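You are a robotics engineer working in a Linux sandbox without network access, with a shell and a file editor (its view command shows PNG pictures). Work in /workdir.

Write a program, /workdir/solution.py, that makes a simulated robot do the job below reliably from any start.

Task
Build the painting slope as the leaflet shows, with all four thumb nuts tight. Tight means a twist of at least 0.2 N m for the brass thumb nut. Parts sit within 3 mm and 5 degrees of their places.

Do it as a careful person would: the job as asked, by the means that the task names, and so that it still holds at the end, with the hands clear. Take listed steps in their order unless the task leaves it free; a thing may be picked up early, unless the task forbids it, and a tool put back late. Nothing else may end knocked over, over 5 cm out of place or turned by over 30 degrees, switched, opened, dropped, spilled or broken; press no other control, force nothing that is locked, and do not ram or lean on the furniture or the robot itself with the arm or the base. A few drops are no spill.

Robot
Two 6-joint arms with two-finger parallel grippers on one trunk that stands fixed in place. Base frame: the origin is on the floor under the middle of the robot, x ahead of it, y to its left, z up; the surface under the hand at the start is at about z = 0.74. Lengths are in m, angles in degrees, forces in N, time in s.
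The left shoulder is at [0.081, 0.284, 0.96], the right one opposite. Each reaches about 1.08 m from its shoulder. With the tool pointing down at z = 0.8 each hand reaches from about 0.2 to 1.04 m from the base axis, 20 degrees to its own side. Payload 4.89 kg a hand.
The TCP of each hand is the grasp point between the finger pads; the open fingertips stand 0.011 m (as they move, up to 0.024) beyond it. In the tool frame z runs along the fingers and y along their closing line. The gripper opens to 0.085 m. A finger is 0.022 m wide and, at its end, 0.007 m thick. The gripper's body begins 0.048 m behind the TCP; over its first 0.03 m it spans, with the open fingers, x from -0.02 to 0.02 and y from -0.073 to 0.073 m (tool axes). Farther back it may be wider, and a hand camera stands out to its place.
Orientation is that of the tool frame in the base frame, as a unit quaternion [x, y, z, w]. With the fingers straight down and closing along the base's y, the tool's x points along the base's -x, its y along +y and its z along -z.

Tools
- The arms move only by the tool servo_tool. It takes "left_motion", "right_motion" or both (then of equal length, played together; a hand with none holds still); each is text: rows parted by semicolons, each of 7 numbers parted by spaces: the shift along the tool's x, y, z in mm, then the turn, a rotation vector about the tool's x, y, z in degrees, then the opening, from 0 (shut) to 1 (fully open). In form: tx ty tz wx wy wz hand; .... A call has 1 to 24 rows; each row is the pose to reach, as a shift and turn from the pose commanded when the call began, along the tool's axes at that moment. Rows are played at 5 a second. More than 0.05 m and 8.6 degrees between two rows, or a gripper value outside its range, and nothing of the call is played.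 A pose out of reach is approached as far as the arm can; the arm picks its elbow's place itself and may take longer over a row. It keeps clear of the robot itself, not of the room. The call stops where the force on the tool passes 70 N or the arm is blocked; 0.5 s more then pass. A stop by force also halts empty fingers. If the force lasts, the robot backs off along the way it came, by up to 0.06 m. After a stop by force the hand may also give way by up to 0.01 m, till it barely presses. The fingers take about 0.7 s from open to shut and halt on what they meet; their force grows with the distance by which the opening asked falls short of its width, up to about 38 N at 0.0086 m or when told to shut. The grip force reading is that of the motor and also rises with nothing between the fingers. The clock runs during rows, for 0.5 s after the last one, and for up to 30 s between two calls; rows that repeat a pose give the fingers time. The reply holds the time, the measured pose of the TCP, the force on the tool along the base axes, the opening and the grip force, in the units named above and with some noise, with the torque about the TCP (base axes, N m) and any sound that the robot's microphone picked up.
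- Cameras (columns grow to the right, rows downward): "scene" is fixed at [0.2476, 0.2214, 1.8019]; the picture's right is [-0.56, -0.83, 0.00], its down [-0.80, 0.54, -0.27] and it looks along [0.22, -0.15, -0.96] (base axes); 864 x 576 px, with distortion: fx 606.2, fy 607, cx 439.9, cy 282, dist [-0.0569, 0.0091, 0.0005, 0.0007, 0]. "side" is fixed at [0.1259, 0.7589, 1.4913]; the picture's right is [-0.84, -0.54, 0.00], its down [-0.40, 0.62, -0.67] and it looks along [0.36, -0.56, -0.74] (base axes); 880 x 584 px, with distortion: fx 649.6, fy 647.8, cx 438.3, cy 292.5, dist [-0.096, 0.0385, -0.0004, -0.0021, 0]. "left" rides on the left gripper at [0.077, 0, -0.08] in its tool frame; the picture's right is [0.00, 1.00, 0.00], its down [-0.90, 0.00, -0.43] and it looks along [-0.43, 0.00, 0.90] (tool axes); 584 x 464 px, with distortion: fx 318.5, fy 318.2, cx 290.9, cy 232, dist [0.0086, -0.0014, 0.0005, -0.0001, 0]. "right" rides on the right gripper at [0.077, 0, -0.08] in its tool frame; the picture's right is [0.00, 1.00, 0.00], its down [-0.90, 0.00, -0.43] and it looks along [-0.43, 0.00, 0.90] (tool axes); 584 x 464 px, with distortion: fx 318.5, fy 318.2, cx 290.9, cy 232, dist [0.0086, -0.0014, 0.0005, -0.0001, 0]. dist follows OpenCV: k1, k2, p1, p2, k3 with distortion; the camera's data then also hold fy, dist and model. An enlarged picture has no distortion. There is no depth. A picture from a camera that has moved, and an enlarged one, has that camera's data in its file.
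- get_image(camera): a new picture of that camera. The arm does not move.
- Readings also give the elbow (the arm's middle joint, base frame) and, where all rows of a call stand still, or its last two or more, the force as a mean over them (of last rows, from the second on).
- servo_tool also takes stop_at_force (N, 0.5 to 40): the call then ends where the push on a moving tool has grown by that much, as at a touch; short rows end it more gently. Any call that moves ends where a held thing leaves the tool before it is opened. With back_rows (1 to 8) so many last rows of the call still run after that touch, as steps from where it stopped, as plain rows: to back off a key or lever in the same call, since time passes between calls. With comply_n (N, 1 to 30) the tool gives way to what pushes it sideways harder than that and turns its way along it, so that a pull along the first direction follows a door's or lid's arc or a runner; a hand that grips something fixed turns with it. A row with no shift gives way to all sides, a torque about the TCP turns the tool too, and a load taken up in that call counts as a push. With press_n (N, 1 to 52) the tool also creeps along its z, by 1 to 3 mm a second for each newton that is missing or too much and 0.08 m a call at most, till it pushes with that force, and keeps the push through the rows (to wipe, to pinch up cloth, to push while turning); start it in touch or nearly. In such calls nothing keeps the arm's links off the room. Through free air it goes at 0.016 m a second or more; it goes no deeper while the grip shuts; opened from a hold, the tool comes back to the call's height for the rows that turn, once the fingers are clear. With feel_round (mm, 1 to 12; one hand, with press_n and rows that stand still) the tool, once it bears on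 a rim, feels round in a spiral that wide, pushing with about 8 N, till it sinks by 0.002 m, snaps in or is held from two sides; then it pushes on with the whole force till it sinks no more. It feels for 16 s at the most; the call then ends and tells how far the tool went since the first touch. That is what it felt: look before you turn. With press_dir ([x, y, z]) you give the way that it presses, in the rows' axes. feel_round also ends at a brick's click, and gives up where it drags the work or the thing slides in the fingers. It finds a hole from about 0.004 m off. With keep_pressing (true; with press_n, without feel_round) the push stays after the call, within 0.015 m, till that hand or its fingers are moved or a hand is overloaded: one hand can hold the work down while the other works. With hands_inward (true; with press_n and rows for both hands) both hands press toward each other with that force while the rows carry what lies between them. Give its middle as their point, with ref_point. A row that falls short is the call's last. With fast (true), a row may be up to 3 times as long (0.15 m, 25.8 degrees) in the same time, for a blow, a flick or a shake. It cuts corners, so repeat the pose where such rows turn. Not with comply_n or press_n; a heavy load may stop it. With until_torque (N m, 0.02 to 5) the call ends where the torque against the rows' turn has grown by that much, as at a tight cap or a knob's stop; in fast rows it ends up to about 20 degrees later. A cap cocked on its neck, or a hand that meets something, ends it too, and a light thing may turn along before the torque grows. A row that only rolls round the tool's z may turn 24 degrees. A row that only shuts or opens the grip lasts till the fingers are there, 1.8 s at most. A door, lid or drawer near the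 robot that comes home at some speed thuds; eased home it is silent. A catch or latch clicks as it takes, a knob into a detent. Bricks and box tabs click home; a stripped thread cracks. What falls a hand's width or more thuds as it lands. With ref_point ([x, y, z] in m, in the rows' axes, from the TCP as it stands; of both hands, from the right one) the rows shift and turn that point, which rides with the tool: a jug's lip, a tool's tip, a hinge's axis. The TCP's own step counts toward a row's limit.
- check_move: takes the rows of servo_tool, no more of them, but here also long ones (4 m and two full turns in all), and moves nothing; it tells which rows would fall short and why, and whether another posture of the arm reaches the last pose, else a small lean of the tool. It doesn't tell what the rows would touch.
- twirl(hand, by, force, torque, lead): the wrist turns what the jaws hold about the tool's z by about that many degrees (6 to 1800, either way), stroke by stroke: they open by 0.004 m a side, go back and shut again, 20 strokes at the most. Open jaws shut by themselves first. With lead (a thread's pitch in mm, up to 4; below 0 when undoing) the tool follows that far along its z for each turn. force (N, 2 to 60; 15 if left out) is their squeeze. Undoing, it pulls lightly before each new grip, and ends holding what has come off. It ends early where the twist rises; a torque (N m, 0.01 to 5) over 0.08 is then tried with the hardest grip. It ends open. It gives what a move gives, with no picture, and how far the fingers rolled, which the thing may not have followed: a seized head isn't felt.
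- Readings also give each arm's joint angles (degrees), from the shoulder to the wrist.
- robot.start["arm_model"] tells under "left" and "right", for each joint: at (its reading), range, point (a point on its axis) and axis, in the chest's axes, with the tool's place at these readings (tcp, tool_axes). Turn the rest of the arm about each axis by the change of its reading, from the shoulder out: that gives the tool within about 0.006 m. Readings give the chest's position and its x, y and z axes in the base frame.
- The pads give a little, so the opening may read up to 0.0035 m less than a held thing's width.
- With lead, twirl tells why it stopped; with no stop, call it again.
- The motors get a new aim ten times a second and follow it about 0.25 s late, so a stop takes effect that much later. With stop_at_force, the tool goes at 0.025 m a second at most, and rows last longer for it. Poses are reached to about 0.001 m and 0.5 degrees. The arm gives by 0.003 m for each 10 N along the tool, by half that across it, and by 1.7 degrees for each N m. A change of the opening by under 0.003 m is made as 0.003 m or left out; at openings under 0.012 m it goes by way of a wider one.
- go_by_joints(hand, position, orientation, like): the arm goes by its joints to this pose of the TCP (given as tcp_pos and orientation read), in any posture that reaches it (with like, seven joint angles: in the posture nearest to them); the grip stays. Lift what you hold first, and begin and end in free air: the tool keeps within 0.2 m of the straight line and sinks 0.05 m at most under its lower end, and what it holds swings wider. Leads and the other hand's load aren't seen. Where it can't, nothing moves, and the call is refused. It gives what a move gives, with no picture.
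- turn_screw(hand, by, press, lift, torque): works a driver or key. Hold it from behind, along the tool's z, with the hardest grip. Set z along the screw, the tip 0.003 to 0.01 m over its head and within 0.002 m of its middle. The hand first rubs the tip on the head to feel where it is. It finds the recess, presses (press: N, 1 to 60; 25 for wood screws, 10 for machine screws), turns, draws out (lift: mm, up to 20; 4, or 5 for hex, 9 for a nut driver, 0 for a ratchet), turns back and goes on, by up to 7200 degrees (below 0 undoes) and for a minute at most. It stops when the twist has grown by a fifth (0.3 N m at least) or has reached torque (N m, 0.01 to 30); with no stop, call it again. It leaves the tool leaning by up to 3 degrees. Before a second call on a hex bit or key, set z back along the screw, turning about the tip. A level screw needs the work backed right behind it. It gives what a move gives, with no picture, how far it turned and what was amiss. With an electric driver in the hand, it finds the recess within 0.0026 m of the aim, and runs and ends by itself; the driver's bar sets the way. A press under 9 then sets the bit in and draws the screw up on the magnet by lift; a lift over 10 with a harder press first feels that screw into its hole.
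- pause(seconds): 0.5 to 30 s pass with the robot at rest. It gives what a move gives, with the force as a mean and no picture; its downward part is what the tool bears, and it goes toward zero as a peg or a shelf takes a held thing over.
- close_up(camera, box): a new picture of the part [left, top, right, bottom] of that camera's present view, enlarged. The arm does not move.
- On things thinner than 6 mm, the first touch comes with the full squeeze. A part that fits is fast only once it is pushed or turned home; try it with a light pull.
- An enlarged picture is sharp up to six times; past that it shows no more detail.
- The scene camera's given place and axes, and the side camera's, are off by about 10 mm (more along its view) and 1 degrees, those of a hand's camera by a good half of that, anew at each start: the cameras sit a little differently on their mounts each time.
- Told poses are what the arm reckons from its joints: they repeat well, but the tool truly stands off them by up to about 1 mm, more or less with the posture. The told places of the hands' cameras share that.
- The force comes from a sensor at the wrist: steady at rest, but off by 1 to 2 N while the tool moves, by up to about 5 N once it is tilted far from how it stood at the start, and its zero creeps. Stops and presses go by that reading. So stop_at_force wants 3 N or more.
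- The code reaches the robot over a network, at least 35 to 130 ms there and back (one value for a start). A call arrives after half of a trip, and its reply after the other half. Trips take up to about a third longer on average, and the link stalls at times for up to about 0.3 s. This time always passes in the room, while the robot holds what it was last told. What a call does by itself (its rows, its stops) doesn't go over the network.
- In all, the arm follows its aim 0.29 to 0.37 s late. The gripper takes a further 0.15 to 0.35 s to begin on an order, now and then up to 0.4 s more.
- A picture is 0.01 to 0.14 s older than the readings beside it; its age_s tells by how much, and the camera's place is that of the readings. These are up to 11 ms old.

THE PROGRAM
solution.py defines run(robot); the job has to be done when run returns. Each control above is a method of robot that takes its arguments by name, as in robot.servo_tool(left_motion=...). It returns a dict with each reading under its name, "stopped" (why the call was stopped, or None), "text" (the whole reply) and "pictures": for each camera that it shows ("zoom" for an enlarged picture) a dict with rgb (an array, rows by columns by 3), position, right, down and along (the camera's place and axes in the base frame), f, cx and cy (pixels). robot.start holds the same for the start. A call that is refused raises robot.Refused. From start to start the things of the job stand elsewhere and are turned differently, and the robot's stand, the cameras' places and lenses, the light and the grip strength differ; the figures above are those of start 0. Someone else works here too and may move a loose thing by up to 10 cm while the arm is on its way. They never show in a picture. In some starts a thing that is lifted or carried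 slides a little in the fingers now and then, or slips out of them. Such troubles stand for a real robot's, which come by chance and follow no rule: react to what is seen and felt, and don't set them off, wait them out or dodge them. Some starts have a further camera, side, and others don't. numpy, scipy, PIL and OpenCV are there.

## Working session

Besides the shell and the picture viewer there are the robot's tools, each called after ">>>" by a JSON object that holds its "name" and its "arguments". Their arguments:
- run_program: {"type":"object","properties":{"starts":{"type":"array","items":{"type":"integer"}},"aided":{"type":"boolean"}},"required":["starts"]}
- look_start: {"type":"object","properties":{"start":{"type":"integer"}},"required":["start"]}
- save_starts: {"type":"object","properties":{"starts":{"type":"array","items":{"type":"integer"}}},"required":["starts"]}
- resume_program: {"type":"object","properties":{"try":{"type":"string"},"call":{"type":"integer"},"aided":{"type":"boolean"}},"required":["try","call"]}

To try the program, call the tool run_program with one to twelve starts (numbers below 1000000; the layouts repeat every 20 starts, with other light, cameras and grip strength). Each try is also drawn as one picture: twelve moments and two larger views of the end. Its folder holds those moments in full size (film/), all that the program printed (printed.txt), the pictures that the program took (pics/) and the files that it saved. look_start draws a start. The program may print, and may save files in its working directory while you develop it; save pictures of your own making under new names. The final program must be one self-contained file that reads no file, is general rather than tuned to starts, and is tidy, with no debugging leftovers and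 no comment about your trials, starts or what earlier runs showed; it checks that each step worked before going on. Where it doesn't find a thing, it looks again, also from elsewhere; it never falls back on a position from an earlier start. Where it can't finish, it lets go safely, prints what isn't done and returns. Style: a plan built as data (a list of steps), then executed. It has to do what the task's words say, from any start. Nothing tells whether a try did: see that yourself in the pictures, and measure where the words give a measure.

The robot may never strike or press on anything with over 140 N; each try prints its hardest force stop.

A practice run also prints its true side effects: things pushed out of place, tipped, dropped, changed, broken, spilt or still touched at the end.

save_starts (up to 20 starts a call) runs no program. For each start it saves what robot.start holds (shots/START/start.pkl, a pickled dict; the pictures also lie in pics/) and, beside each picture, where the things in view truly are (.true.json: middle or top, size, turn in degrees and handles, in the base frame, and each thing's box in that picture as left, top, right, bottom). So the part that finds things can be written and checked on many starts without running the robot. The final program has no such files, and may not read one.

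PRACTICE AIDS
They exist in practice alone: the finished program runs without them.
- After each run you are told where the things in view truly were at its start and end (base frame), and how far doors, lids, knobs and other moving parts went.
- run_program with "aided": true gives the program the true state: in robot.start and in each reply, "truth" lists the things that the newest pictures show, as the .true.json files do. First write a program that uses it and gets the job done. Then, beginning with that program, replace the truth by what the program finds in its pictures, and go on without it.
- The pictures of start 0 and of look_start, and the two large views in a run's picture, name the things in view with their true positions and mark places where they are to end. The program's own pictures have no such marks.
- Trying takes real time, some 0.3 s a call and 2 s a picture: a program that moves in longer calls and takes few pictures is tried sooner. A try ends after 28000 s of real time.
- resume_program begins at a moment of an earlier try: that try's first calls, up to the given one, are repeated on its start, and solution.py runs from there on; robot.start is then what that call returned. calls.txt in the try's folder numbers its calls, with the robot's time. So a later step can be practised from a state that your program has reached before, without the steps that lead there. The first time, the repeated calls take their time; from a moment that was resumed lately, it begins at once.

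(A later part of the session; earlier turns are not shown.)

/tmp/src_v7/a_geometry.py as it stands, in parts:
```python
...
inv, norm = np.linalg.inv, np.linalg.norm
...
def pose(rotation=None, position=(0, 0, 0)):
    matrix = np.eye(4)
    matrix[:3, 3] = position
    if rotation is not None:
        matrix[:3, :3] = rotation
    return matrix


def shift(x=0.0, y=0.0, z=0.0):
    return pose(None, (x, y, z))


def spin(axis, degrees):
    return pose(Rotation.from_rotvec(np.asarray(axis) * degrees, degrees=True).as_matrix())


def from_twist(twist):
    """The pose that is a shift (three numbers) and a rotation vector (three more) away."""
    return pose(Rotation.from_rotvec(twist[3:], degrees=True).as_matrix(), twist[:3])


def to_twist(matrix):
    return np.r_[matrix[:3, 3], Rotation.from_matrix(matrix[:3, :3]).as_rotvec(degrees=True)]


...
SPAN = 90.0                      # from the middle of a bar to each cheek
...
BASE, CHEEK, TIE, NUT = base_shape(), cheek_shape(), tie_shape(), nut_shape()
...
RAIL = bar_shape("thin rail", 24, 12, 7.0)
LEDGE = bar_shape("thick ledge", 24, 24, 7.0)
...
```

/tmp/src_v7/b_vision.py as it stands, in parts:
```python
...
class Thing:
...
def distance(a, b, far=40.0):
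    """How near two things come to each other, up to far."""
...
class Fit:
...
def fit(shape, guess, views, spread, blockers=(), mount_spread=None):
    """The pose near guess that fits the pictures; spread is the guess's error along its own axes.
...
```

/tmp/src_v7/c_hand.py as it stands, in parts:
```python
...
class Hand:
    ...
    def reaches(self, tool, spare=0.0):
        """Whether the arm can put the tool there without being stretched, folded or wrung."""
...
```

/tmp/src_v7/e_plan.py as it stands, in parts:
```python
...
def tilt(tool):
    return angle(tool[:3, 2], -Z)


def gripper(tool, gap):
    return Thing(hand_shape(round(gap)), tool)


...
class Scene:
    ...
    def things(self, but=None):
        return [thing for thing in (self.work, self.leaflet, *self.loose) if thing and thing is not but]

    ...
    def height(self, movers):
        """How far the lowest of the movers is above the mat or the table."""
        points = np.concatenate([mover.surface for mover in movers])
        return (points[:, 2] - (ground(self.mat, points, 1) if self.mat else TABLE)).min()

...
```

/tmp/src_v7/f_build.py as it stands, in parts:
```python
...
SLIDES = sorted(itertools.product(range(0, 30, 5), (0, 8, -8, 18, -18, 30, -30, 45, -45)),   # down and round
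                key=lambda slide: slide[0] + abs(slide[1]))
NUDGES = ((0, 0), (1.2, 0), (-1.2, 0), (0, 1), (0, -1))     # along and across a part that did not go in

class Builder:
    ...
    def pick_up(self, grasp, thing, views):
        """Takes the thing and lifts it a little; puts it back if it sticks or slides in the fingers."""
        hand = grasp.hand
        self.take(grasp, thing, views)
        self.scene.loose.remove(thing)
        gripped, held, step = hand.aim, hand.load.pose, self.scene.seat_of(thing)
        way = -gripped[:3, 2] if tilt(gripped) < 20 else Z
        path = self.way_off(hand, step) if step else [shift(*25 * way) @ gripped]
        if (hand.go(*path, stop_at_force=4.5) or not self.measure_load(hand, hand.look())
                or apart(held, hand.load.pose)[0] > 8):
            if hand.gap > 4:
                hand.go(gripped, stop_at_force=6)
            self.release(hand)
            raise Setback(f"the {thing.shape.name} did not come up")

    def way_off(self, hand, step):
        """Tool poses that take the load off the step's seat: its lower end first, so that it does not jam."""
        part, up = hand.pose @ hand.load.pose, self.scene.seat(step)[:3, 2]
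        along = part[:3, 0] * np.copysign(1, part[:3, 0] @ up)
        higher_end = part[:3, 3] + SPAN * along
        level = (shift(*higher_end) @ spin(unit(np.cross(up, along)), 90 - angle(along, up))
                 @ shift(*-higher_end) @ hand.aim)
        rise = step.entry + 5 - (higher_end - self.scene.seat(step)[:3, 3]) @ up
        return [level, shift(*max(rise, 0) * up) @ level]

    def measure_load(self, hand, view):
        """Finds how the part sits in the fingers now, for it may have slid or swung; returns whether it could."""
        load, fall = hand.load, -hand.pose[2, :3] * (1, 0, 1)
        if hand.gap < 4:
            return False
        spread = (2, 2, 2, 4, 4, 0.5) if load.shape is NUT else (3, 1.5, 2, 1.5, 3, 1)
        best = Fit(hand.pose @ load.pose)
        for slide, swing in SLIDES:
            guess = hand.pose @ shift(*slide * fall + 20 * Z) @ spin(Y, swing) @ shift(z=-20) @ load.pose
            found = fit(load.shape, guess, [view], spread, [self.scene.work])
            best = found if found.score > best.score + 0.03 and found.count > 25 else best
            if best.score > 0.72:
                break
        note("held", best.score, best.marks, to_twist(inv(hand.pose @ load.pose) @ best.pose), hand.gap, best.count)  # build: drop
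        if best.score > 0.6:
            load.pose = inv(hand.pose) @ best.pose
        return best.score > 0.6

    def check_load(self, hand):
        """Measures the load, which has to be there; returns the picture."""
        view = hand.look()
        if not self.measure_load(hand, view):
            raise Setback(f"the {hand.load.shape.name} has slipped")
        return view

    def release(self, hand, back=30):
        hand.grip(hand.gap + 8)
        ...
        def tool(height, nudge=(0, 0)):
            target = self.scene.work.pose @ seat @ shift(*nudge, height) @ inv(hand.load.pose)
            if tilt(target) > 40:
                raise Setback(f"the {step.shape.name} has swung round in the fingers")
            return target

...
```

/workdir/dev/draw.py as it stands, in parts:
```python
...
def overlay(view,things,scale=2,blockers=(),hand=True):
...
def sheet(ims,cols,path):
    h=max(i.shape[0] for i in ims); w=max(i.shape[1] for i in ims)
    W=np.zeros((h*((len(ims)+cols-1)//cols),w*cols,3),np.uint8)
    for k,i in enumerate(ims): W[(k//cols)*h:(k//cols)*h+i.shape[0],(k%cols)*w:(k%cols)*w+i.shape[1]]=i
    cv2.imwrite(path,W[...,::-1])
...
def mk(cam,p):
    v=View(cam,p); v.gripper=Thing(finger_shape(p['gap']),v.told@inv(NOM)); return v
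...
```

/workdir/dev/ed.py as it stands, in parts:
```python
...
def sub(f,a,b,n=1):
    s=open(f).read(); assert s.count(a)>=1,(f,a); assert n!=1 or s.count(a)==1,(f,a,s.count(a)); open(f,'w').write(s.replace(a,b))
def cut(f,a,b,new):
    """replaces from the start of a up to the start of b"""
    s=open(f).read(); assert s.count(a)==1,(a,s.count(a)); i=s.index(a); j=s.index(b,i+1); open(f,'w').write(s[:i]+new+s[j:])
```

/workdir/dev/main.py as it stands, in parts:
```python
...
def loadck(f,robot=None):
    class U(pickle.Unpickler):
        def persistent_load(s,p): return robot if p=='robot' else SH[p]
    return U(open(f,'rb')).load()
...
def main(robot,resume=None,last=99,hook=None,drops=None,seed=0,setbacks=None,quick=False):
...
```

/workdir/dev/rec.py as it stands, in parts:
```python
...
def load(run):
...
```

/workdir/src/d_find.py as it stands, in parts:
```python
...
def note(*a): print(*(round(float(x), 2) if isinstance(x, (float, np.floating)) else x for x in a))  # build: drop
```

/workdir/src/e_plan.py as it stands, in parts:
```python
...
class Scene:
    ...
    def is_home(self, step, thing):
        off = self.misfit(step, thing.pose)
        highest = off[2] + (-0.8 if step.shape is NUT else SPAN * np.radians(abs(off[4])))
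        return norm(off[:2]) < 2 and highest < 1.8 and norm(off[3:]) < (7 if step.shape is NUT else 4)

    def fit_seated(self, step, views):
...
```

```bash
cd /workdir && grep calib runs/028_start218/out.txt; awk '/== 8 thin/{f=1} /== 10 /{f=0} f' runs/028_start218/out.txt | grep -v "stays\|loose" | cut -c1-150
```

```text
calibrated 12 0.94 [ -2.08  -0.38 -12.44  -0.03  -0.2    0.14] [664.55 -44.67 767.57   0.04  -0.03   0.01]
calibrated 12 0.94 [ 0.19  3.97 -6.43 -0.41  0.08  0.28] [665.26 -44.59 767.18  -0.06   0.04   0.01]
== 8 thin rail call 258  real 575 cpu 52
inspected left thin rail 0.93 [454.83  31.45 755.44] [-0.03  0.22  0.38] 0.32
grasp left 582.65 True 36 [ 10.    -0.    24.65   0.     0.   180.  ] -80.62 0.32
again 0.91 0.88 [-0.03  0.02  0.02 -0.01 -0.03  0.05]
gap 23.9 24 [-0.71 -0.58  0.01]
held 0.81 0.66 [-0.79  0.08 -0.98  0.14  0.48 -0.32] 23.9 101
held 0.89 0.88 [ 0.69 -0.02  0.85  0.02 -0.28  0.17] 23.9 101
work 0.91 0.85 [-0.1  -0.47  0.09 -0.09  0.02  0.  ]
off [ 0.72 -0.04  0.39  0.22 -0.34  0.46]
held 0.85 0.75 [ 1.5  -0.04  0.49 -0.03  0.29  0.02] 23.9 99
work 0.89 0.82 [ 0.02  0.09 -0.07  0.03 -0.01 -0.02]
off [ 1.13  0.45  0.39 -0.14  0.32  0.  ]
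held 0.85 0.73 [ 1.11  0.02  0.21 -0.01  0.31 -0.02] 23.9 99
work 0.89 0.8 [ 0.18  0.12  0.03 -0.   -0.    0.02]
off [ 0.98  0.35  0.22 -0.01  0.41 -0.  ]
held 0.82 0.66 [ 0.6   0.    0.22 -0.02  0.1  -0.  ] 23.9 99
work 0.9 0.81 [-0.32  0.07  0.02  0.03  0.   -0.01]
off [ 0.77 -0.46  0.52 -0.07  0.06  0.02]
held 0.8 0.64 [ 1.41  0.02  0.39  0.04  0.64 -0.03] 23.9 99
down [ 0.59 -0.53 25.76 -0.04  1.02 -0.02] [-0.7  0.9  2. ]
held 0.84 0.72 [-1.01 -0.01 -0.23  0.05 -0.25  0.  ] 23.9 99
work 0.9 0.81 [ 0.09 -0.18 -0.17 -0.   -0.   -0.01]
off [ 0.52  0.38 -0.72 -0.02 -0.68  0.05]
held 0.83 0.66 [ 0.23  0.01  0.17 -0.    0.46 -0.06] 23.9 97
down [ 0.86 -0.57 25.37  0.06  1.01 -0.13] [-0.5 -0.3  0.8]
held 0.81 0.63 [ 0.02  0.01  0.03  0.02 -0.02  0.  ] 23.9 97
work 0.9 0.82 [-0.04  0.16  0.11 -0.    0.01 -0.  ]
off [ 0.23  0.39 -0.47 -0.02 -0.42 -0.17]
held 0.86 0.82 [-3.3  -0.06 -0.7  -0.07  0.13  0.07] 23.9 98
down [-5.26 -0.05 24.78 -0.22  0.29  0.43] [-0.9 -0.7  1.6]
held 0.82 0.68 [ 0.9   0.    0.21 -0.08  0.23 -0.02] 23.9 97
work 0.89 0.83 [-0.07 -0.4  -0.07  0.04  0.02 -0.04]
off [ 2.07 -0.33 -0.37  0.02  0.19  0.45]
held 0.84 0.73 [ 0.65  0.01  0.18 -0.04  0.14 -0.01] 23.9 97
work 0.9 0.82 [-0.13  0.13  0.09  0.03  0.01 -0.  ]
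off [ 0.9   0.31  0.39 -0.05  0.17 -0.46]
held 0.83 0.68 [ 1.05  0.    0.26  0.02  0.28 -0.  ] 23.9 97
work 0.9 0.82 [ 0.32  0.    0.01  0.   -0.   -0.02]
off [ 0.73  0.15  1.08  0.12  0.27 -0.06]
held 0.78 0.63 [ 1.02  0.    0.52  0.08  0.78 -0.03] 23.9 97
down [ 0.57  0.75 25.97 -0.03  1.04 -0.24] [-1.1  0.7  0.7]
held 0.76 0.58 [0.23 0.02 0.05 0.01 0.06 0.  ] 23.9 97
work 0.9 0.82 [-0.23 -0.01 -0.01  0.02 -0.   -0.01]
off [ 0.14  0.01 -0.88 -0.04 -0.3   0.26]
held 0.76 0.56 [-0.06 -0.   -0.01 -0.02 -0.02  0.01] 23.9 97
work 0.9 0.82 [-0.06  0.21 -0.05  0.01  0.   -0.02]
off [ 0.26  0.09  0.89 -0.08 -0.29 -0.24]
held 0.84 0.72 [-3.72 -0.02 -0.85  0.05  0.06 -0.06] 23.9 95
down [-3.89 -1.58 24.62  0.05  0.36 -0.04] [-1.9 -0.2  1.1]
thin rail: the thin rail does not go in
== 8 thin rail call 307 lost real 661 cpu 55
held 0.88 0.79 [-0.81 -0.02 -0.31 -0.14 -0.16  0.04] 23.9 99
laid [566.04 125.86 755.  ] 0.02 3.39
work found 0.88 [ 0.91  0.14 -0.5  -0.1  -0.02  0.12]
== 8 thin rail call 352  real 796 cpu 82
inspected left thin rail 0.91 [566.26 127.11 755.71] [-0.59 -0.03 -0.11] 0.32
grasp left 511.45 True 36 [ 10.    -0.    24.65   0.     0.   180.  ] 0.26 0.32
again 0.89 0.85 [ 0.04  0.   -0.09  0.01 -0.01 -0.04]
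gap 23.9 24 [-1.65 -0.29  0.27]
held 0.91 0.91 [ 0.43  0.07  0.22  0.16 -0.13 -0.25] 23.9 100
held 0.89 0.9 [-0.54 -0.03 -0.47  0.05  0.27  0.05] 23.9 101
work 0.92 0.89 [-0.54 -0.61  0.73  0.23  0.01 -0.07]
off [ 0.7  -0.36 -1.33 -0.05  0.38  0.28]
held 0.87 0.83 [-0.52 -0.05 -0.25 -0.1  -0.05  0.04] 23.9 99
work 0.89 0.85 [ 0.09 -0.05  0.01  0.    0.01 -0.01]
off [-1.25 -0.22 -0.45 -0.14  0.34  0.33]
held 0.83 0.72 [ 1.88  0.03  0.51 -0.02  0.39 -0.03] 23.9 99
work 0.89 0.84 [-0.44 -0.16 -0.17  0.   -0.01 -0.  ]
off [ 1.93 -0.14  0.77  0.08  0.44 -0.1 ]
held 0.83 0.7 [ 2.06  0.01  0.45  0.04  0.53 -0.  ] 23.9 99
work 0.89 0.82 [ 0.25  0.35  0.24  0.02  0.02 -0.01]
off [ 1.62  0.03  0.13  0.    0.52 -0.08]
held 0.78 0.6 [ 1.07  0.03  0.52  0.11  1.04 -0.07] 23.9 99
down [ 0.64 -0.36 25.54  0.02  1.41 -0.26] [-1.1 -0.5 -0.4]
held 0.8 0.63 [0.13 0.   0.06 0.11 0.01 0.  ] 23.9 99
work 0.9 0.82 [-0.17  0.02 -0.16  0.    0.02  0.01]
off [ 0.67  0.01  0.32 -0.29 -0.43  0.23]
held 0.82 0.67 [ 0.01  0.02  0.1   0.04  0.97 -0.01] 23.9 97
down [ 0.35 -0.38 25.79  0.39  1.4   0.09] [-1.6 -0.2  1.5]
held 0.82 0.67 [-0.2   0.01  0.02  0.09 -0.11 -0.01] 23.9 97
work 0.9 0.8 [ 0.01 -0.11 -0.16 -0.01  0.02 -0.  ]
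off [ 0.71  0.23 -0.29  0.08 -0.4   0.07]
held 0.8 0.63 [-1.77 -0.01 -0.21  0.02  0.8  -0.05] 23.9 97
down [-3.75 -0.09 25.69 -0.03  0.96 -0.14] [-0.9  0.3  0.2]
held 0.8 0.66 [-0.11  0.01  0.01  0.04 -0.02  0.01] 23.9 96
work 0.88 0.78 [ 0.03 -0.19 -0.03  0.01  0.02  0.  ]
off [ 0.24  0.46 -0.82 -0.05 -0.57  0.34]
held 0.88 0.88 [-2.64 -0.06 -0.82 -0.1  -0.64  0.05] 23.9 99
work 0.89 0.79 [0.1  0.1  0.14 0.01 0.02 0.02]
off [-2.68  0.43  0.31 -0.2  -0.48 -0.04]
held 0.85 0.77 [ 0.88  0.01  0.22 -0.09  0.23 -0.  ] 23.9 97
work 0.9 0.8 [-0.18  0.14 -0.1   0.01 -0.02 -0.04]
off [ 1.24  0.23  0.2  -0.1   0.27 -0.05]
held 0.83 0.75 [-1.1  -0.02 -0.28 -0.09 -0.13  0.  ] 23.9 99
down [-1.27  0.89 24.56 -0.19  0.3  -0.03] [-1.8 -0.4  1.4]
held 0.89 0.84 [ 0.79  0.01  0.3  -0.12  0.16  0.01] 23.9 95
work 0.89 0.81 [ 0.12 -0.2   0.04 -0.    0.01  0.02]
off [ 1.22 -0.33 -0.   -0.28 -0.34 -0.04]
held 0.76 0.54 [ 1.79  0.    0.45 -0.04  0.5  -0.02] 23.9 95
work 0.89 0.81 [-0.08  0.02  0.04  0.02 -0.04 -0.03]
off [1.86 0.7  0.42 0.02 0.65 0.12]
held 0.82 0.67 [ 0.45  0.    0.21  0.07  0.04 -0.01] 23.9 95
work 0.9 0.82 [ 0.04 -0.05  0.03  0.03  0.   -0.01]
off [ 0.76  0.31 -0.2   0.19 -0.1   0.22]
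held 0.83 0.71 [-2.01 -0.03 -0.62 -0.09  0.19  0.02] 23.9 95
down [-2.67 -1.31 24.71 -0.01  0.62  0.08] [-0.4  0.1  0.9]
thin rail: the thin rail does not go in
== 8 thin rail call 405 lost real 920 cpu 86
held 0.88 0.8 [-0.93 -0.02 -0.26 -0.08 -0.25  0.01] 23.9 99
laid [566.29 124.05 755.  ] 0.01 3.56
work found 0.87 [ 0.71  0.53 -0.35 -0.24 -0.01  0.18]
== 8 thin rail call 451  real 1044 cpu 113
inspected right thin rail 0.89 [565.93 125.23 755.65] [ 0.38 -0.03 -0.13] 0.21
grasp right 637.05 True 36 [ 35.    -0.    24.65   0.     0.   180.  ] 0.4 0.21
again 0.89 0.87 [ 0.02 -0.06 -0.1  -0.12 -0.04 -0.05]
gap 23.9 24 [-0.11  0.84  0.04]
held 0.85 0.57 [-0.98  0.43 -1.29  0.02  0.13 -0.34] 23.9 84
held 0.92 0.8 [ 0.42 -0.02  0.88  0.02  0.16  0.14] 23.9 82
work 0.93 0.84 [ 0.68 -0.02 -0.14 -0.04 -0.   -0.08]
off [ 0.81 -0.96  0.27 -0.24  0.21  0.15]
held 0.83 0.58 [ 0.08  0.12  0.49 -0.04 -0.68  0.09] 23.9 83
work 0.9 0.82 [ 0.19 -0.17  0.04 -0.03 -0.02  0.05]
off [ 1.17 -0.44  0.11  0.11 -0.83  0.22]
held 0.83 0.44 [ 0.91 -0.13 -0.61 -0.05  1.05 -0.1 ] 23.9 82
work 0.89 0.79 [-0.05  0.17  0.2  -0.01 -0.01  0.01]
off [ 1.46  0.03 -0.8  -0.07  1.   -0.26]
held 0.89 0.73 [-0.67  0.02  0.15  0.   -0.4   0.02] 23.9 82
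work 0.9 0.79 [-0.06 -0.1  -0.27 -0.02  0.01  0.  ]
off [-0.58  0.02  0.62  0.06 -0.41 -0.07]
held 0.86 0.52 [ 0.12  0.06 -0.37  0.    0.09 -0.05] 23.9 76
down [-0.06 -0.02 -0.82 -0.08 -0.25 -0.11] [-0.04  0.54  0.46]
seated 0.85 0.55 [-0.21 -0.12  0.25 -0.2   0.14 -0.08]
thin rail: in place
== 9 thick ledge call 481  real 1123 cpu 116
inspected right thick ledge 0.91 [515.03 -44.87 761.83] [ 0.59 -0.16  0.07] 0.37
grasp right 547.21 True 36 [-10.     0.    24.15   0.     0.     0.  ] 90.0 0.37
again 0.9 0.83 [-0.05  0.03 -0.04 -0.07  0.01  0.02]
gap 23.9 24 [-0.09  0.8   0.42]
held 0.86 0.81 [ 0.19 -0.21 -0.55  0.2  -0.44 -0.03] 23.9 96
held 0.93 0.93 [ 0.47 -0.06 -1.   -0.08 -0.51  0.04] 23.9 97
work 0.78 0.68 [ 0.35 -0.08  0.38 -0.22 -0.22 -0.03]
off [ 0.12 -0.05 -0.9   0.41 -0.75  0.21]
held 0.93 0.87 [ 1.56  0.04  0.24  0.06  0.81 -0.06] 23.9 95
work 0.79 0.61 [-0.2   0.07 -0.18  0.01 -0.07  0.03]
off [ 1.2  -0.18  0.57 -0.11  0.84 -0.4 ]
held 0.89 0.78 [-0.15  0.    0.05 -0.01 -0.03 -0.01] 23.9 95
work 0.79 0.6 [ 0.25  0.2   0.28  0.   -0.04  0.03]
off [ 0.42  0.1   0.13 -0.04 -0.01 -0.12]
held 0.92 0.84 [ 0.15  0.01  0.09  0.02  0.22 -0.02] 23.9 95
down [-0.04 -0.73 37.   -0.01  0.27 -0.14] [0.3 1.2 0.1]
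held 0.9 0.81 [-0.16 -0.01 -0.03 -0.03 -0.08 -0.  ] 23.9 95
work 0.77 0.59 [-0.04  0.04 -0.03  0.04 -0.06  0.02]
off [-0.35  0.17 -0.13  0.03  0.18  0.31]
held 0.91 0.82 [-0.   -0.01  0.01  0.01  0.01 -0.  ] 23.9 95
work 0.78 0.59 [ 0.16  0.15  0.05  0.02 -0.04  0.01]
off [ 0.81  0.01  0.16 -0.22 -0.21 -0.11]
held 0.9 0.81 [-0.02  0.    0.01 -0.   -0.   -0.  ] 23.9 95
work 0.78 0.59 [-0.29 -0.11  0.04  0.   -0.01 -0.  ]
off [ 0.23 -0.42 -0.17 -0.13 -0.34 -0.04]
held 0.84 0.71 [-1.4  -0.11 -0.53  0.16 -0.65  0.15] 23.9 92
down [-0.12  0.18 -0.25  0.45 -0.64  0.09] [-0.52  0.59  2.76]
seated 0.84 0.65 [-0.08 -0.03  1.4   0.1   0.3  -0.03]
seated 0.84 0.65 [-0.14 -0.16  1.53  0.22  0.2  -0.02]
thick ledge: the part is not right in its place
== 9 thick ledge call 524 lost real 1210 cpu 119
work found 0.83 [-0.16  0.16 -0.19  0.26 -0.03  0.06]
== 9 thick ledge call 560  real 1290 cpu 143
seated 0.83 0.64 [-0.2  -0.11  1.42  0.03  0.07 -0.03]
thick ledge: in place
```

```bash
cd /workdir && cat dev/draw.py; cat > /tmp/t218.py <<'E'
import sys; sys.path[:0]=['/workdir/dev','/workdir/src']
from main import loadck
from f_build import *
from rec import load
from draw import *
d='/workdir/runs/028_start218'
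b=loadck(d+'/ck307.pkl')[0]; h=b.hands[1]; L=[q for q in load(d) if 258<q['n']<=307 and q['gap']<30]
ref=h.load.pose; print(to_twist(ref))
for q in L:
    v=mk(h.camera,q); tool=v.gripper.pose; out=''
    for dx in(-3,-1.5,0,2,4):
        f=fit(RAIL,tool@ref@shift(dx,0,dx/4),[v],(3,1.5,2,1.5,3,1),[b.scene.work]); t=to_twist(inv(tool@ref)@f.pose)
        out+=' | %5.1f %4.1f %4.1f  %.2f'%(t[0],t[2],t[4],f.score)
    print(q['n'],out)
E
python /tmp/t218.py
```

```text
import sys,os; sys.path.insert(0,os.environ.get('SRC','/workdir/src'))
from c_hand import *
import pickle
np.set_printoptions(precision=2,suppress=True,linewidth=170)
def overlay(view,things,scale=2,blockers=(),hand=True):
    im=cv2.resize(view.rgb,None,fx=scale,fy=scale,interpolation=cv2.INTER_CUBIC)
    eye=view.pose[:3,3]
    for t in things:
        P=apply(t.pose,t.shape.edges_from(apply(inv(t.pose),eye))[0])
        s=view.sees(P,[*things,*blockers])
        for q in view.project(P[s]):
            q=((q+0.5)*scale-0.5)*16
            cv2.circle(im,(int(q[0]),int(q[1])),20,(0,255,255),-1,cv2.LINE_AA,4)
    if hand and view.gripper:
        g=view.gripper; 
        k=0
        for q in view.project(apply(g.pose,g.shape.corners)):
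            q=((q+0.5)*scale-0.5)*16
            cv2.circle(im,(int(q[0]),int(q[1])),40,(255,0,0),-1,cv2.LINE_AA,4)
    return im
def sheet(ims,cols,path):
    h=max(i.shape[0] for i in ims); w=max(i.shape[1] for i in ims)
    W=np.zeros((h*((len(ims)+cols-1)//cols),w*cols,3),np.uint8)
    for k,i in enumerate(ims): W[(k//cols)*h:(k//cols)*h+i.shape[0],(k%cols)*w:(k%cols)*w+i.shape[1]]=i
    cv2.imwrite(path,W[...,::-1])
NOM=pose(np.c_[[0,1,0],[-0.90238,0,-0.43094],[-0.43094,0,0.90238]],(77,0,-80))
def mk(cam,p):
    v=View(cam,p); v.gripper=Thing(finger_shape(p['gap']),v.told@inv(NOM)); return v
def features(thing,views,blockers=()):
    """per-feature residual translation"""
    rows={}
    for v in views:
        e=find_edges(thing,v,blockers,1.5)
        if e is None: continue
        w,m=agreement(e,np.zeros(12),0.6)
        n=len(thing.shape.points)
        for i,ix in enumerate(e.index):
            if w[i]<0.1: continue
            if ix<n: key=('e',thing.shape.tags[ix]); pts=thing.shape.points[np.array(thing.shape.tags)==key[1]]; c=pts.mean(0); ring=norm(pts[0]-pts[-1])<3 and len(pts)>10
            else:
                k=int(np.argmin([norm(np.cross(e.points[i]-f,a))+abs(norm(np.cross(e.points[i]-f,a))-r)*5 for f,a,l,r in thing.shape.posts])); key=('p',k); f,a,l,r=thing.shape.posts[k]; c=f+a*((e.points[i]-f)@a); ring=True
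            rad=unit(e.points[i]-c)@e.slopes[i,:3] if ring else 0
            rows.setdefault(key,[c if key[0]=='e' else thing.shape.posts[key[1]][0],ring,[]])[2].append(np.r_[e.slopes[i,:3],rad,m[i],w[i]/e.noise[i]**2])
    for key,(c,ring,R) in sorted(rows.items()):
        R=np.array(R); A=R[:,:4]; w=R[:,5].copy()
        if len(R)<8: continue
        for it in range(5):
            H=A.T@(w[:,None]*A)+np.eye(4)*0.3; x=np.linalg.solve(H,A.T@(w*R[:,4])); w=R[:,5]/(1+((A@x-R[:,4])/0.5)**2)
        sd=np.sqrt(np.diag(inv(H)))
        print(key,'ring' if ring else 'line',c,len(R),' '.join('%5.2f'%a if s<0.15 else '    .' for a,s in zip(x,sd)))
[  -9.81   -0.04   23.89 -179.75   -0.45   -5.58]
270  |  -1.2 -2.0 -2.9  0.82 |   0.0 -1.6 -2.6  0.83 |   0.0 -1.5 -2.6  0.83 |   0.1 -1.5 -2.6  0.83 |   0.1 -1.4 -2.7  0.83
272  |  -2.9 -0.1 -2.1  0.72 |  -0.5 -1.0 -3.2  0.89 |   0.6 -0.7 -2.9  0.88 |   1.5 -0.4 -2.7  0.84 |   2.5  0.0 -2.5  0.83
274  |  -0.9 -1.1 -3.3  0.86 |   1.0 -0.5 -2.9  0.86 |   1.0 -0.4 -2.9  0.85 |   2.0 -0.2 -2.6  0.84 |   4.9  0.7 -1.9  0.78
276  |  -1.0 -1.1 -3.3  0.88 |  -1.0 -1.1 -3.3  0.88 |   2.1 -0.2 -2.6  0.86 |   0.2 -0.7 -3.1  0.89 |   3.0  0.1 -2.4  0.83
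278  |  -1.0 -1.2 -3.3  0.85 |  -1.0 -1.1 -3.3  0.85 |   2.6  0.0 -2.5  0.81 |   0.2 -0.6 -3.1  0.88 |   3.7  0.4 -2.2  0.78
280  |  -0.9 -1.1 -3.0  0.88 |  -0.9 -1.0 -3.0  0.89 |  -1.2  0.7 -1.6  0.79 |  -1.2  0.7 -1.6  0.80 |   4.0  0.5 -1.8  0.81
283  |  -1.1 -1.2 -3.0  0.87 |   0.1 -0.7 -2.8  0.88 |  -1.4  0.5 -1.6  0.79 |   0.1 -0.6 -2.8  0.88 |   3.0  0.2 -2.1  0.84
285  |  -1.0 -1.0 -2.6  0.89 |   0.3 -0.5 -2.3  0.89 |  -0.9 -0.9 -2.6  0.89 |   0.0 -0.6 -2.4  0.88 |   3.2  0.4 -1.6  0.83
288  |  -0.9 -1.0 -2.5  0.86 |   0.1 -0.6 -2.4  0.90 |   0.1 -0.6 -2.4  0.90 |   3.3  0.4 -1.6  0.81 |   3.4  0.5 -1.6  0.81
290  |  -1.4  1.0 -0.3  0.81 |  -1.2 -0.8 -1.8  0.87 |  -1.2 -0.7 -1.8  0.87 |  -0.1 -0.4 -1.5  0.86 |   1.8  0.3 -1.1  0.80
293  |  -1.1 -0.7 -1.8  0.82 |   0.0 -0.4 -1.5  0.86 |   0.1 -0.4 -1.5  0.86 |   0.1 -0.3 -1.5  0.87 |   1.8  0.3 -1.1  0.80
295  |  -1.3 -0.9 -1.8  0.86 |  -1.3 -0.8 -1.8  0.86 |  -1.4  0.0 -1.2  0.74 |  -0.0 -0.3 -1.6  0.87 |   2.6  0.4 -0.9  0.80
297  |  -1.3  0.1 -1.1  0.75 |  -1.1 -0.7 -1.8  0.86 |  -1.1 -0.7 -1.8  0.86 |   2.6  0.4 -0.9  0.82 |   2.6  0.4 -0.9  0.83
299  |  -1.2 -0.6 -1.2  0.87 |  -1.2 -0.6 -1.3  0.87 |   0.2 -0.4 -0.8  0.86 |   0.2 -0.3 -0.8  0.85 |   3.6  0.9 -0.1  0.78
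302  |  -1.2 -0.7 -1.2  0.85 |  -0.5 -0.5 -1.0  0.87 |  -0.5 -0.5 -1.0  0.86 |   3.8  0.9 -0.0  0.76 |   3.8  1.0 -0.0  0.76
304  |  -0.6 -0.5 -1.0  0.86 |  -1.3 -0.6 -1.3  0.85 |  -1.3 -0.6 -1.3  0.85 |   3.0  0.7 -0.3  0.75 |   3.8  1.0 -0.1  0.76
306  |  -1.5 -0.5 -0.3  0.85 |  -0.7 -0.2 -0.1  0.84 |  -0.7 -0.2 -0.1  0.84 |   0.0  0.0  0.0  0.84 |   0.0  0.1 -0.0  0.84
```

```bash
cd /workdir && cat >> /tmp/t218.py <<'E'
q=[q for q in L if q['n']==276][0]; v=mk(h.camera,q); tool=v.gripper.pose; ims=[]
for dx in(-3,2,4):
    f=fit(RAIL,tool@ref@shift(dx,0,dx/4),[v],(3,1.5,2,1.5,3,1),[b.scene.work]); print(to_twist(inv(tool@ref)@f.pose),f.score,f.marks,f.count)
    ims.append(overlay(v,[Thing(RAIL,f.pose)],3)[0:1392,600:1160])
sheet(ims,3,'/workdir/pics/o.png')
E
python /tmp/t218.py | tail -3
```

```text
[-1.03 -0.05 -1.15 -0.02 -3.32  0.16] 0.8806843014760346 0.807869388754603 99
[ 0.18 -0.02 -0.67 -0.06 -3.09  0.16] 0.8931534440869814 0.8458804766442497 100
[ 3.01  0.01  0.13  0.04 -2.36  0.13] 0.8261325401607675 0.6602863685483765 99
```

View /workdir/pics/o.png

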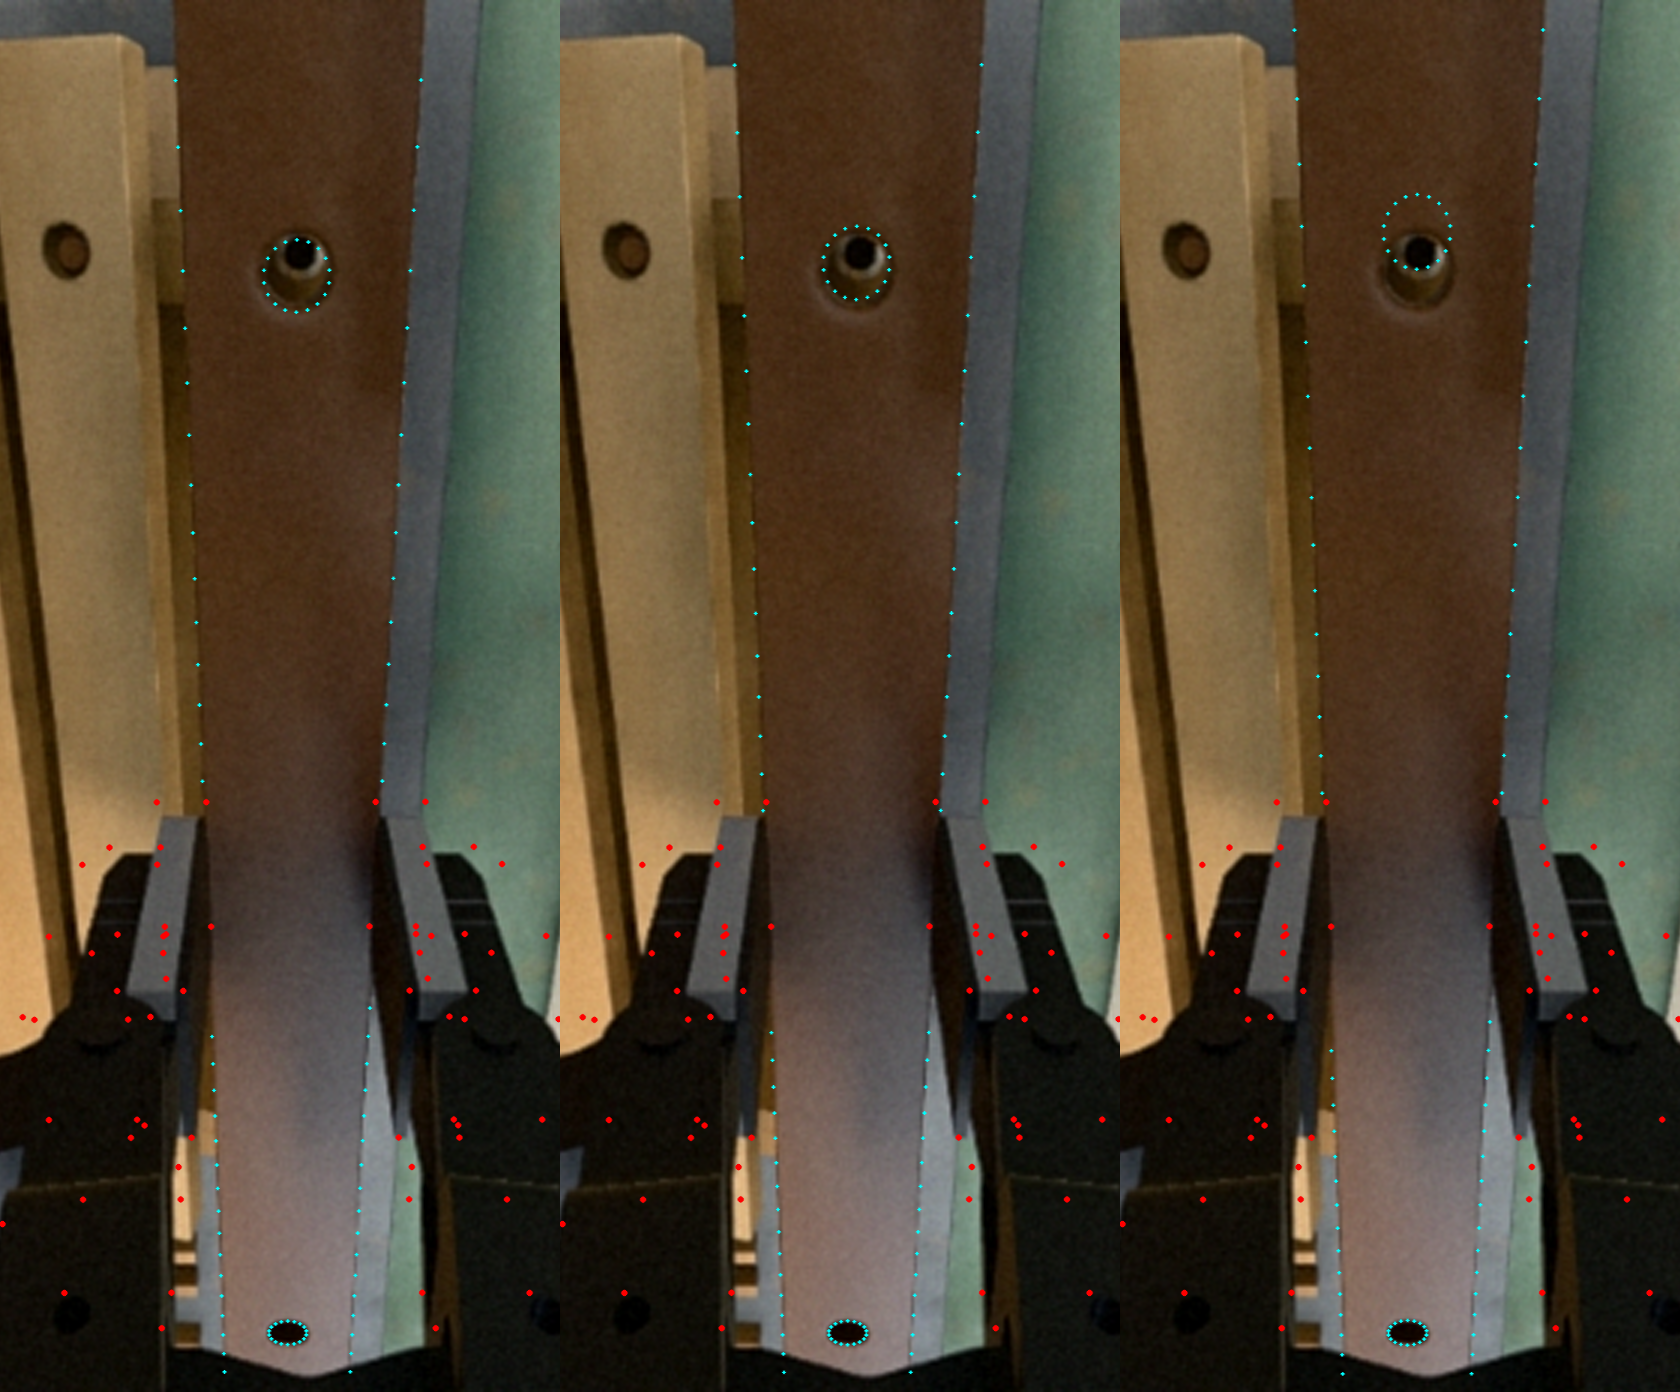

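```bash
cd /workdir && cat > /tmp/e4.py <<'E'
import sys; sys.path.insert(0,'/workdir/dev')
from ed import *
cut(F,'    def measure_load(','    def check_load(','''    def measure_load(self, hand, view):
        """Finds how the part sits in the fingers now; returns whether it could.

        It counts as having slid or swung only if that fits clearly better than the hold as it was.
        """
        def measured(slide, swing, doubt=1.0):
            guess = hand.pose @ shift(*slide * fall + 20 * Z) @ spin(Y, swing) @ shift(z=-20) @ load.pose
            found = fit(load.shape, guess, [view], doubt * np.array(spread), [self.scene.work])
            return found if found.count > 25 else Fit(guess)

        load, fall = hand.load, -hand.pose[2, :3] * (1, 0, 1)
        if hand.gap < 4:
            return False
        spread = (2, 2, 2, 4, 4, 0.5) if load.shape is NUT else (3, 1.5, 2, 1.5, 3, 1)
        best = measured(0, 0, 0.15)
        for slide in SLIDES:
            found = measured(*slide)
            best = found if found.score > best.score + 0.03 else best
            if best.score > 0.72:
                break
        note("held", best.score, best.marks, to_twist(inv(hand.pose @ load.pose) @ best.pose), hand.gap, best.count)  # build: drop
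        if best.score > 0.6:
            load.pose = inv(hand.pose) @ best.pose
        return best.score > 0.6

''')
sub(F,'''        way = -gripped[:3, 2] if tilt(gripped) < 20 else Z
        path = self.way_off(hand, step) if step else [shift(*25 * way) @ gripped]
''','''        path = self.way_off(hand, step) if step else self.way_out(hand)
''')
sub(F,'''    def way_off(self, hand, step):''','''    def way_out(self, hand):
        """Tool poses that lift the load a little; one that lies partly under something is drawn out first."""
        def rooms(move):
            movers = self.movers(hand, shift(*move) @ hand.aim)
            return np.array([self.scene.height(movers),
                             *(distance(mover, other) for mover in movers for other in self.scene.things())])

        up, least = -hand.aim[:3, 2] if tilt(hand.aim) < 20 else Z, np.minimum(rooms(0 * Z), 0) - 1.5
        for slide in (0, 20, -20, 45, -45, 80, -80, 130, -130):
            out = slide * (hand.aim @ hand.load.pose)[:3, 0] + np.sign(abs(slide)) * up
            moves = [*np.linspace(0, out, 2 + abs(slide) // 8), *np.linspace(out, out + 25 * up, 6),
                     *np.linspace(out + 25 * up, out + 25 * up + 40 * Z, 9)]
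            if hand.reaches(shift(*moves[-1]) @ hand.aim) and all((rooms(move) > least).all() for move in moves):
                note("way out", slide)  # build: drop
                return [shift(*out) @ hand.aim] * bool(slide) + [shift(*out + 25 * up) @ hand.aim]
        note("way out none")  # build: drop
        return [shift(*25 * up) @ hand.aim]

    def way_off(self, hand, step):''')
sub(F,'''NUDGES = ((0, 0), (1.2, 0), (-1.2, 0), (0, 1), (0, -1))     # along and across a part that did not go in''',
'''NUDGES = ((0, 0), (1.2, 0), (-1.2, 0), (0, 1), (0, -1), (2.4, 0), (-2.4, 0))     # along and across a part''')
sub(E,'''        highest = off[2] + (-0.8 if step.shape is NUT else SPAN * np.radians(abs(off[4])))
        return norm(off[:2]) < 2 and highest < 1.8 and norm(off[3:]) < (7 if step.shape is NUT else 4)
''','''        highest, clamped = off[2] + SPAN * np.radians(abs(off[4])), step.shape in (RAIL, LEDGE, NUT)
        return (norm(off[:2]) < 2 and highest < (2.6 if clamped else 1.8)
                and norm(off[3:]) < (7 if step.shape is NUT else 4))
''')
E
python /tmp/e4.py; cat > /tmp/t218b.py <<'E'
# replays the held-part measurements of dev runs with the present measure_load
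import sys,re,glob; sys.path[:0]=['/workdir/dev',__import__('os').environ.get('SRC','/workdir/src')]
from main import loadck,B
from f_build import *
from rec import load
from draw import mk
d='/workdir/runs/028_start218'
for lo,hi in((258,307),(352,405)):
    b=loadck(d+'/ck%d.pkl'%hi)[0]; h=b.hands[1]; L=[q for q in load(d) if lo<q['n']<=hi and q['gap']<30]
    ref=h.load.pose.copy(); h.load.pose=ref@from_twist(np.array([-.5,0,-1,0,-3,0.])); B.note=lambda *a:None
    for q in L:
        v=mk(h.camera,q); h.pose=v.gripper.pose; ok=b.measure_load(h,v); print(q['n'],ok,to_twist(inv(ref)@h.load.pose)[[0,2,4]],end='; ')
    print()
E
python /tmp/t218b.py; SRC=/tmp/src_v7 python /tmp/t218b.py
```

```text
270 True [-0.08 -1.12 -2.92]; 272 True [ 0.   -1.07 -2.93]; 274 True [ 0.14 -0.95 -2.94]; 276 True [ 0.12 -0.91 -2.97]; 278 True [ 0.17 -0.86 -2.99]; 280 True [ 0.07 -0.76 -2.78]; 283 True [ 0.07 -0.75 -2.76]; 285 True [-0.06 -0.66 -2.45]; 288 True [ 0.08 -0.64 -2.38]; 290 True [-0.14 -0.44 -1.61]; 293 True [-0.03 -0.41 -1.52]; 295 True [-0.03 -0.39 -1.54]; 297 True [-0.16 -0.41 -1.57]; 299 True [-0.51 -0.34 -1.15]; 302 True [-0.52 -0.36 -1.09]; 304 True [-0.57 -0.39 -1.1 ]; 306 True [-0.73 -0.19 -0.33]; 
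365 True [-0.1  -1.18 -3.54]; 368 True [-0.52 -1.15 -3.66]; 370 True [-0.93 -1.16 -3.84]; 372 True [-0.73 -1.1  -3.82]; 374 True [-0.85 -1.08 -3.87]; 376 True [-1.09 -0.9  -3.22]; 379 True [-1.03 -0.87 -3.16]; 381 True [-1.27 -0.71 -2.4 ]; 384 True [-1.26 -0.72 -2.33]; 386 True [-1.53 -0.57 -1.12]; 389 True [-1.47 -0.57 -1.09]; 391 True [-1.44 -0.55 -1.09]; 393 True [-1.11 -0.47 -1.02]; 395 True [-1.06 -0.41 -0.87]; 398 True [-1.11 -0.37 -0.87]; 400 True [-1.11 -0.35 -0.89]; 402 True [-0.98 -0.31 -0.87]; 404 True [-0.96 -0.17 -0.35]; 
270 True [ 0.01 -1.54 -2.64]; 272 True [-0.51 -1.   -3.2 ]; 274 True [ 0.97 -0.43 -2.9 ]; 276 True [ 2.06 -0.18 -2.58]; 278 True [ 2.65  0.06 -2.49]; 280 True [ 4.03  0.52 -1.85]; 283 True [ 3.03  0.25 -2.1 ]; 285 True [ 3.24  0.42 -1.65]; 288 True [ 3.26  0.44 -1.66]; 290 True [-0.02 -0.34 -1.54]; 293 True [ 0.9 -0.1 -1.3]; 295 True [ 1.54  0.1  -1.17]; 297 True [ 2.57  0.38 -0.89]; 299 True [ 3.6   0.91 -0.1 ]; 302 True [ 3.8   0.95 -0.05]; 304 True [ 3.76  0.96 -0.06]; 306 True [0.61 0.18 0.19]; 
365 True [-0.08 -1.43 -3.45]; 368 True [-0.6  -0.92 -3.85]; 370 True [-1.1  -1.14 -3.93]; 372 True [ 0.75 -0.48 -3.55]; 374 True [ 2.78  0.1  -3.02]; 376 True [ 3.81  0.68 -1.99]; 379 True [ 3.94  0.73 -1.98]; 381 True [ 3.95  0.83 -1.01]; 384 True [ 3.75  0.85 -1.12]; 386 True [ 1.98  0.61 -0.33]; 389 True [ 1.86  0.62 -0.36]; 391 True [ 2.58  0.81 -0.16]; 393 True [ 0.15  0.08 -0.79]; 395 True [-0.99 -0.28 -0.9 ]; 398 True [-0.2   0.03 -0.73]; 400 True [ 1.61  0.52 -0.25]; 402 True [ 2.04  0.72 -0.19]; 404 True [ 0.04  0.09 -0.  ]; 
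```

```bash
cd /workdir && cat > solution.py <<'E'
import sys; sys.path[:0]=['/workdir/dev','/workdir/src']
from main import main
def run(robot): main(robot,resume='028_start316/ck352.pkl',setbacks=2,last=8)
E
```

```text
(no output)
```

>>> {"name": "resume_program", "arguments": {"try": "028_start316", "call": 352}}

```text
start 316: the program ran to its end; ended at 901 s after 52 calls; force stops 0; side effects: none; picture: runs/029_start316/film.png
truly, at the start (base frame, m): slope base middle [0.749, 0.138, 0.757], turned -82.0 degrees; sloping cheek middle [0.65, -0.02, 0.793], turned -90.0 degrees; sloping cheek middle [0.65, -0.075, 0.793], turned -90.0 degrees; notched tie bar middle [0.591, -0.105, 0.761], turned -178.0 degrees; beech slat middle [0.64, 0.318, 0.753], turned 0.0 degrees; beech slat middle [0.64, 0.367, 0.753], turned 0.0 degrees; beech slat middle [0.64, 0.416, 0.753], turned 0.0 degrees; beech slat middle [0.64, 0.465, 0.753], turned 0.0 degrees; beech slat middle [0.66, 0.545, 0.752], turned -167.0 degrees; thick ledge middle [0.515, 0.155, 0.761], turned -90.0 degrees; thin rail middle [0.462, 0.155, 0.755], turned -90.0 degrees; brass thumb nut middle [0.5, -0.18, 0.756], turned 90.0 degrees; brass thumb nut middle [0.683, -0.197, 0.756], turned -119.0 degrees; brass thumb nut middle [0.62, -0.161, 0.756], turned 99.0 degrees; brass thumb nut middle [0.784, -0.203, 0.756], turned 132.0 degrees; grey drawing board middle [0.61, 0.16, 0.748], turned -90.0 degrees
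truly, at the end (base frame, m): slope base middle [0.749, 0.138, 0.757], turned -82.0 degrees; sloping cheek middle [0.737, 0.227, 0.799], turned -82.0 degrees; sloping cheek middle [0.763, 0.049, 0.799], turned -82.0 degrees; notched tie bar middle [0.763, 0.14, 0.787], turned 98.0 degrees; beech slat middle [0.748, 0.138, 0.804], turned -82.0 degrees; beech slat middle [0.696, 0.131, 0.791], turned -82.0 degrees; beech slat middle [0.801, 0.146, 0.817], turned -82.0 degrees; beech slat middle [0.775, 0.142, 0.811], turned -82.0 degrees; beech slat middle [0.722, 0.135, 0.798], turned 98.0 degrees; thick ledge middle [0.515, 0.155, 0.761], turned -90.0 degrees; thin rail middle [0.831, 0.15, 0.823], turned -82.0 degrees; brass thumb nut middle [0.5, -0.18, 0.756], turned 90.0 degrees; brass thumb nut middle [0.683, -0.197, 0.756], turned -119.0 degrees; brass thumb nut middle [0.62, -0.161, 0.756], turned 99.0 degrees; brass thumb nut middle [0.784, -0.203, 0.756], turned 132.0 degrees; grey drawing board middle [0.61, 0.16, 0.748], turned -90.0 degrees
```

```bash
cd /workdir && cp /tmp/solution_027.py solution.py; cat runs/029_start316/out.txt | grep -v "stays\|loose" | cut -c1-160
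```

```text
== 7 slat 5 call 352  real 0 cpu 1
inspected left slat 0.94 [665.06 228.26 792.92] [ 0.91 -0.54  0.64] 10.93
grasp left 681.38 True 32 [-35.     0.    24.84   0.     0.     0.  ] -64.15 10.93
again 0.89 0.94 [ 0.15 -0.2  -0.3  -0.04  0.04 -0.04]
gap 19.9 20 [-0.45 -0.32  1.29]
way out -130
held 0.86 0.65 [ 0.26  0.17 -0.08 -0.02 -0.19  0.04] 19.9 70
held 0.81 0.5 [-0.59  0.17 -0.83 -0.23  0.41  0.12] 19.9 73
work 0.81 0.78 [ 0.71 -0.97  0.27 -0.   -0.11 -0.02]
off [-1.95 -0.55 -0.87 -0.45  0.69  0.03]
held 0.92 0.7 [ 0.68 -0.08  0.38 -0.03 -0.46 -0.07] 19.9 71
work 0.84 0.69 [-0.04  0.05  0.25 -0.01  0.    0.  ]
off [ 0.67 -0.21  0.28  0.02 -0.21  0.06]
held 0.94 0.78 [-0.02 -0.03  0.04  0.   -0.04 -0.01] 19.9 70
down [ 0.42  0.14  4.44 -0.04  0.25  0.05] [-0.24 -0.32  0.2 ]
seated 0.94 0.97 [ 0.35  0.03  0.22  0.41 -0.06 -0.02]
slat 5: in place
== 8 thin rail call 378  real 61 cpu 4
inspected left thin rail 0.93 [462.91 154.08 756.22] [ 0.98 -0.07 -1.13] 0.23
grasp left 561.0 True 36 [ 10.    -0.    24.65   0.     0.   180.  ] -90.07 0.23
again 0.88 0.81 [-0.02 -0.02  0.07 -0.07  0.05 -0.  ]
gap 24.2 24 [-0.51 -0.03  0.45]
way out 0
held 0.89 0.59 [-1.1  -0.11 -1.08  0.05  0.52 -0.11] 24.2 70
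held 0.92 0.9 [ 0.59  0.15  0.93 -0.13 -0.19  0.09] 24.2 72
work 0.9 0.83 [-0.41  0.1   0.02  0.01  0.12  0.02]
off [ 1.56  0.78  0.92 -0.01 -0.29 -0.01]
held 0.88 0.84 [ 0.02 -0.02  0.03 -0.    0.05  0.02] 24.2 72
work 0.9 0.78 [-0.2  -0.06  0.08 -0.03  0.04  0.03]
off [ 0.52 -0.62 -0.21 -0.09  0.22 -0.05]
held 0.91 0.92 [ 0.1  -0.35 -1.21  0.11 -0.94  0.27] 24.2 75
work 0.9 0.8 [ 0.09  0.25 -0.04 -0.02 -0.    0.  ]
off [ 0.29 -0.15 -1.29  0.21 -1.    0.22]
held 0.82 0.68 [ 0.05  0.07 -0.06 -0.01 -0.22 -0.03] 24.2 75
down [ 0.13 -0.45 -1.07 -0.33 -0.37  0.14] [-0.1   0.04  0.56]
seated 0.77 0.61 [-0.14 -0.26  0.18 -1.08 -0.5   0.2 ]
thin rail: in place
== 9 thick ledge call 404  real 104 cpu 7
```

```bash
cd /workdir && rm -rf /tmp/src_v8 && cp -r src /tmp/src_v8 && cat > solution.py <<'E'
import sys; sys.path[:0]=['/workdir/dev','/workdir/src']
from main import main
def run(robot): main(robot,setbacks=5,last=10,drops=lambda k:1.0 if k==10 else 0.4,seed=7)
E
```

```text
(no output)
```

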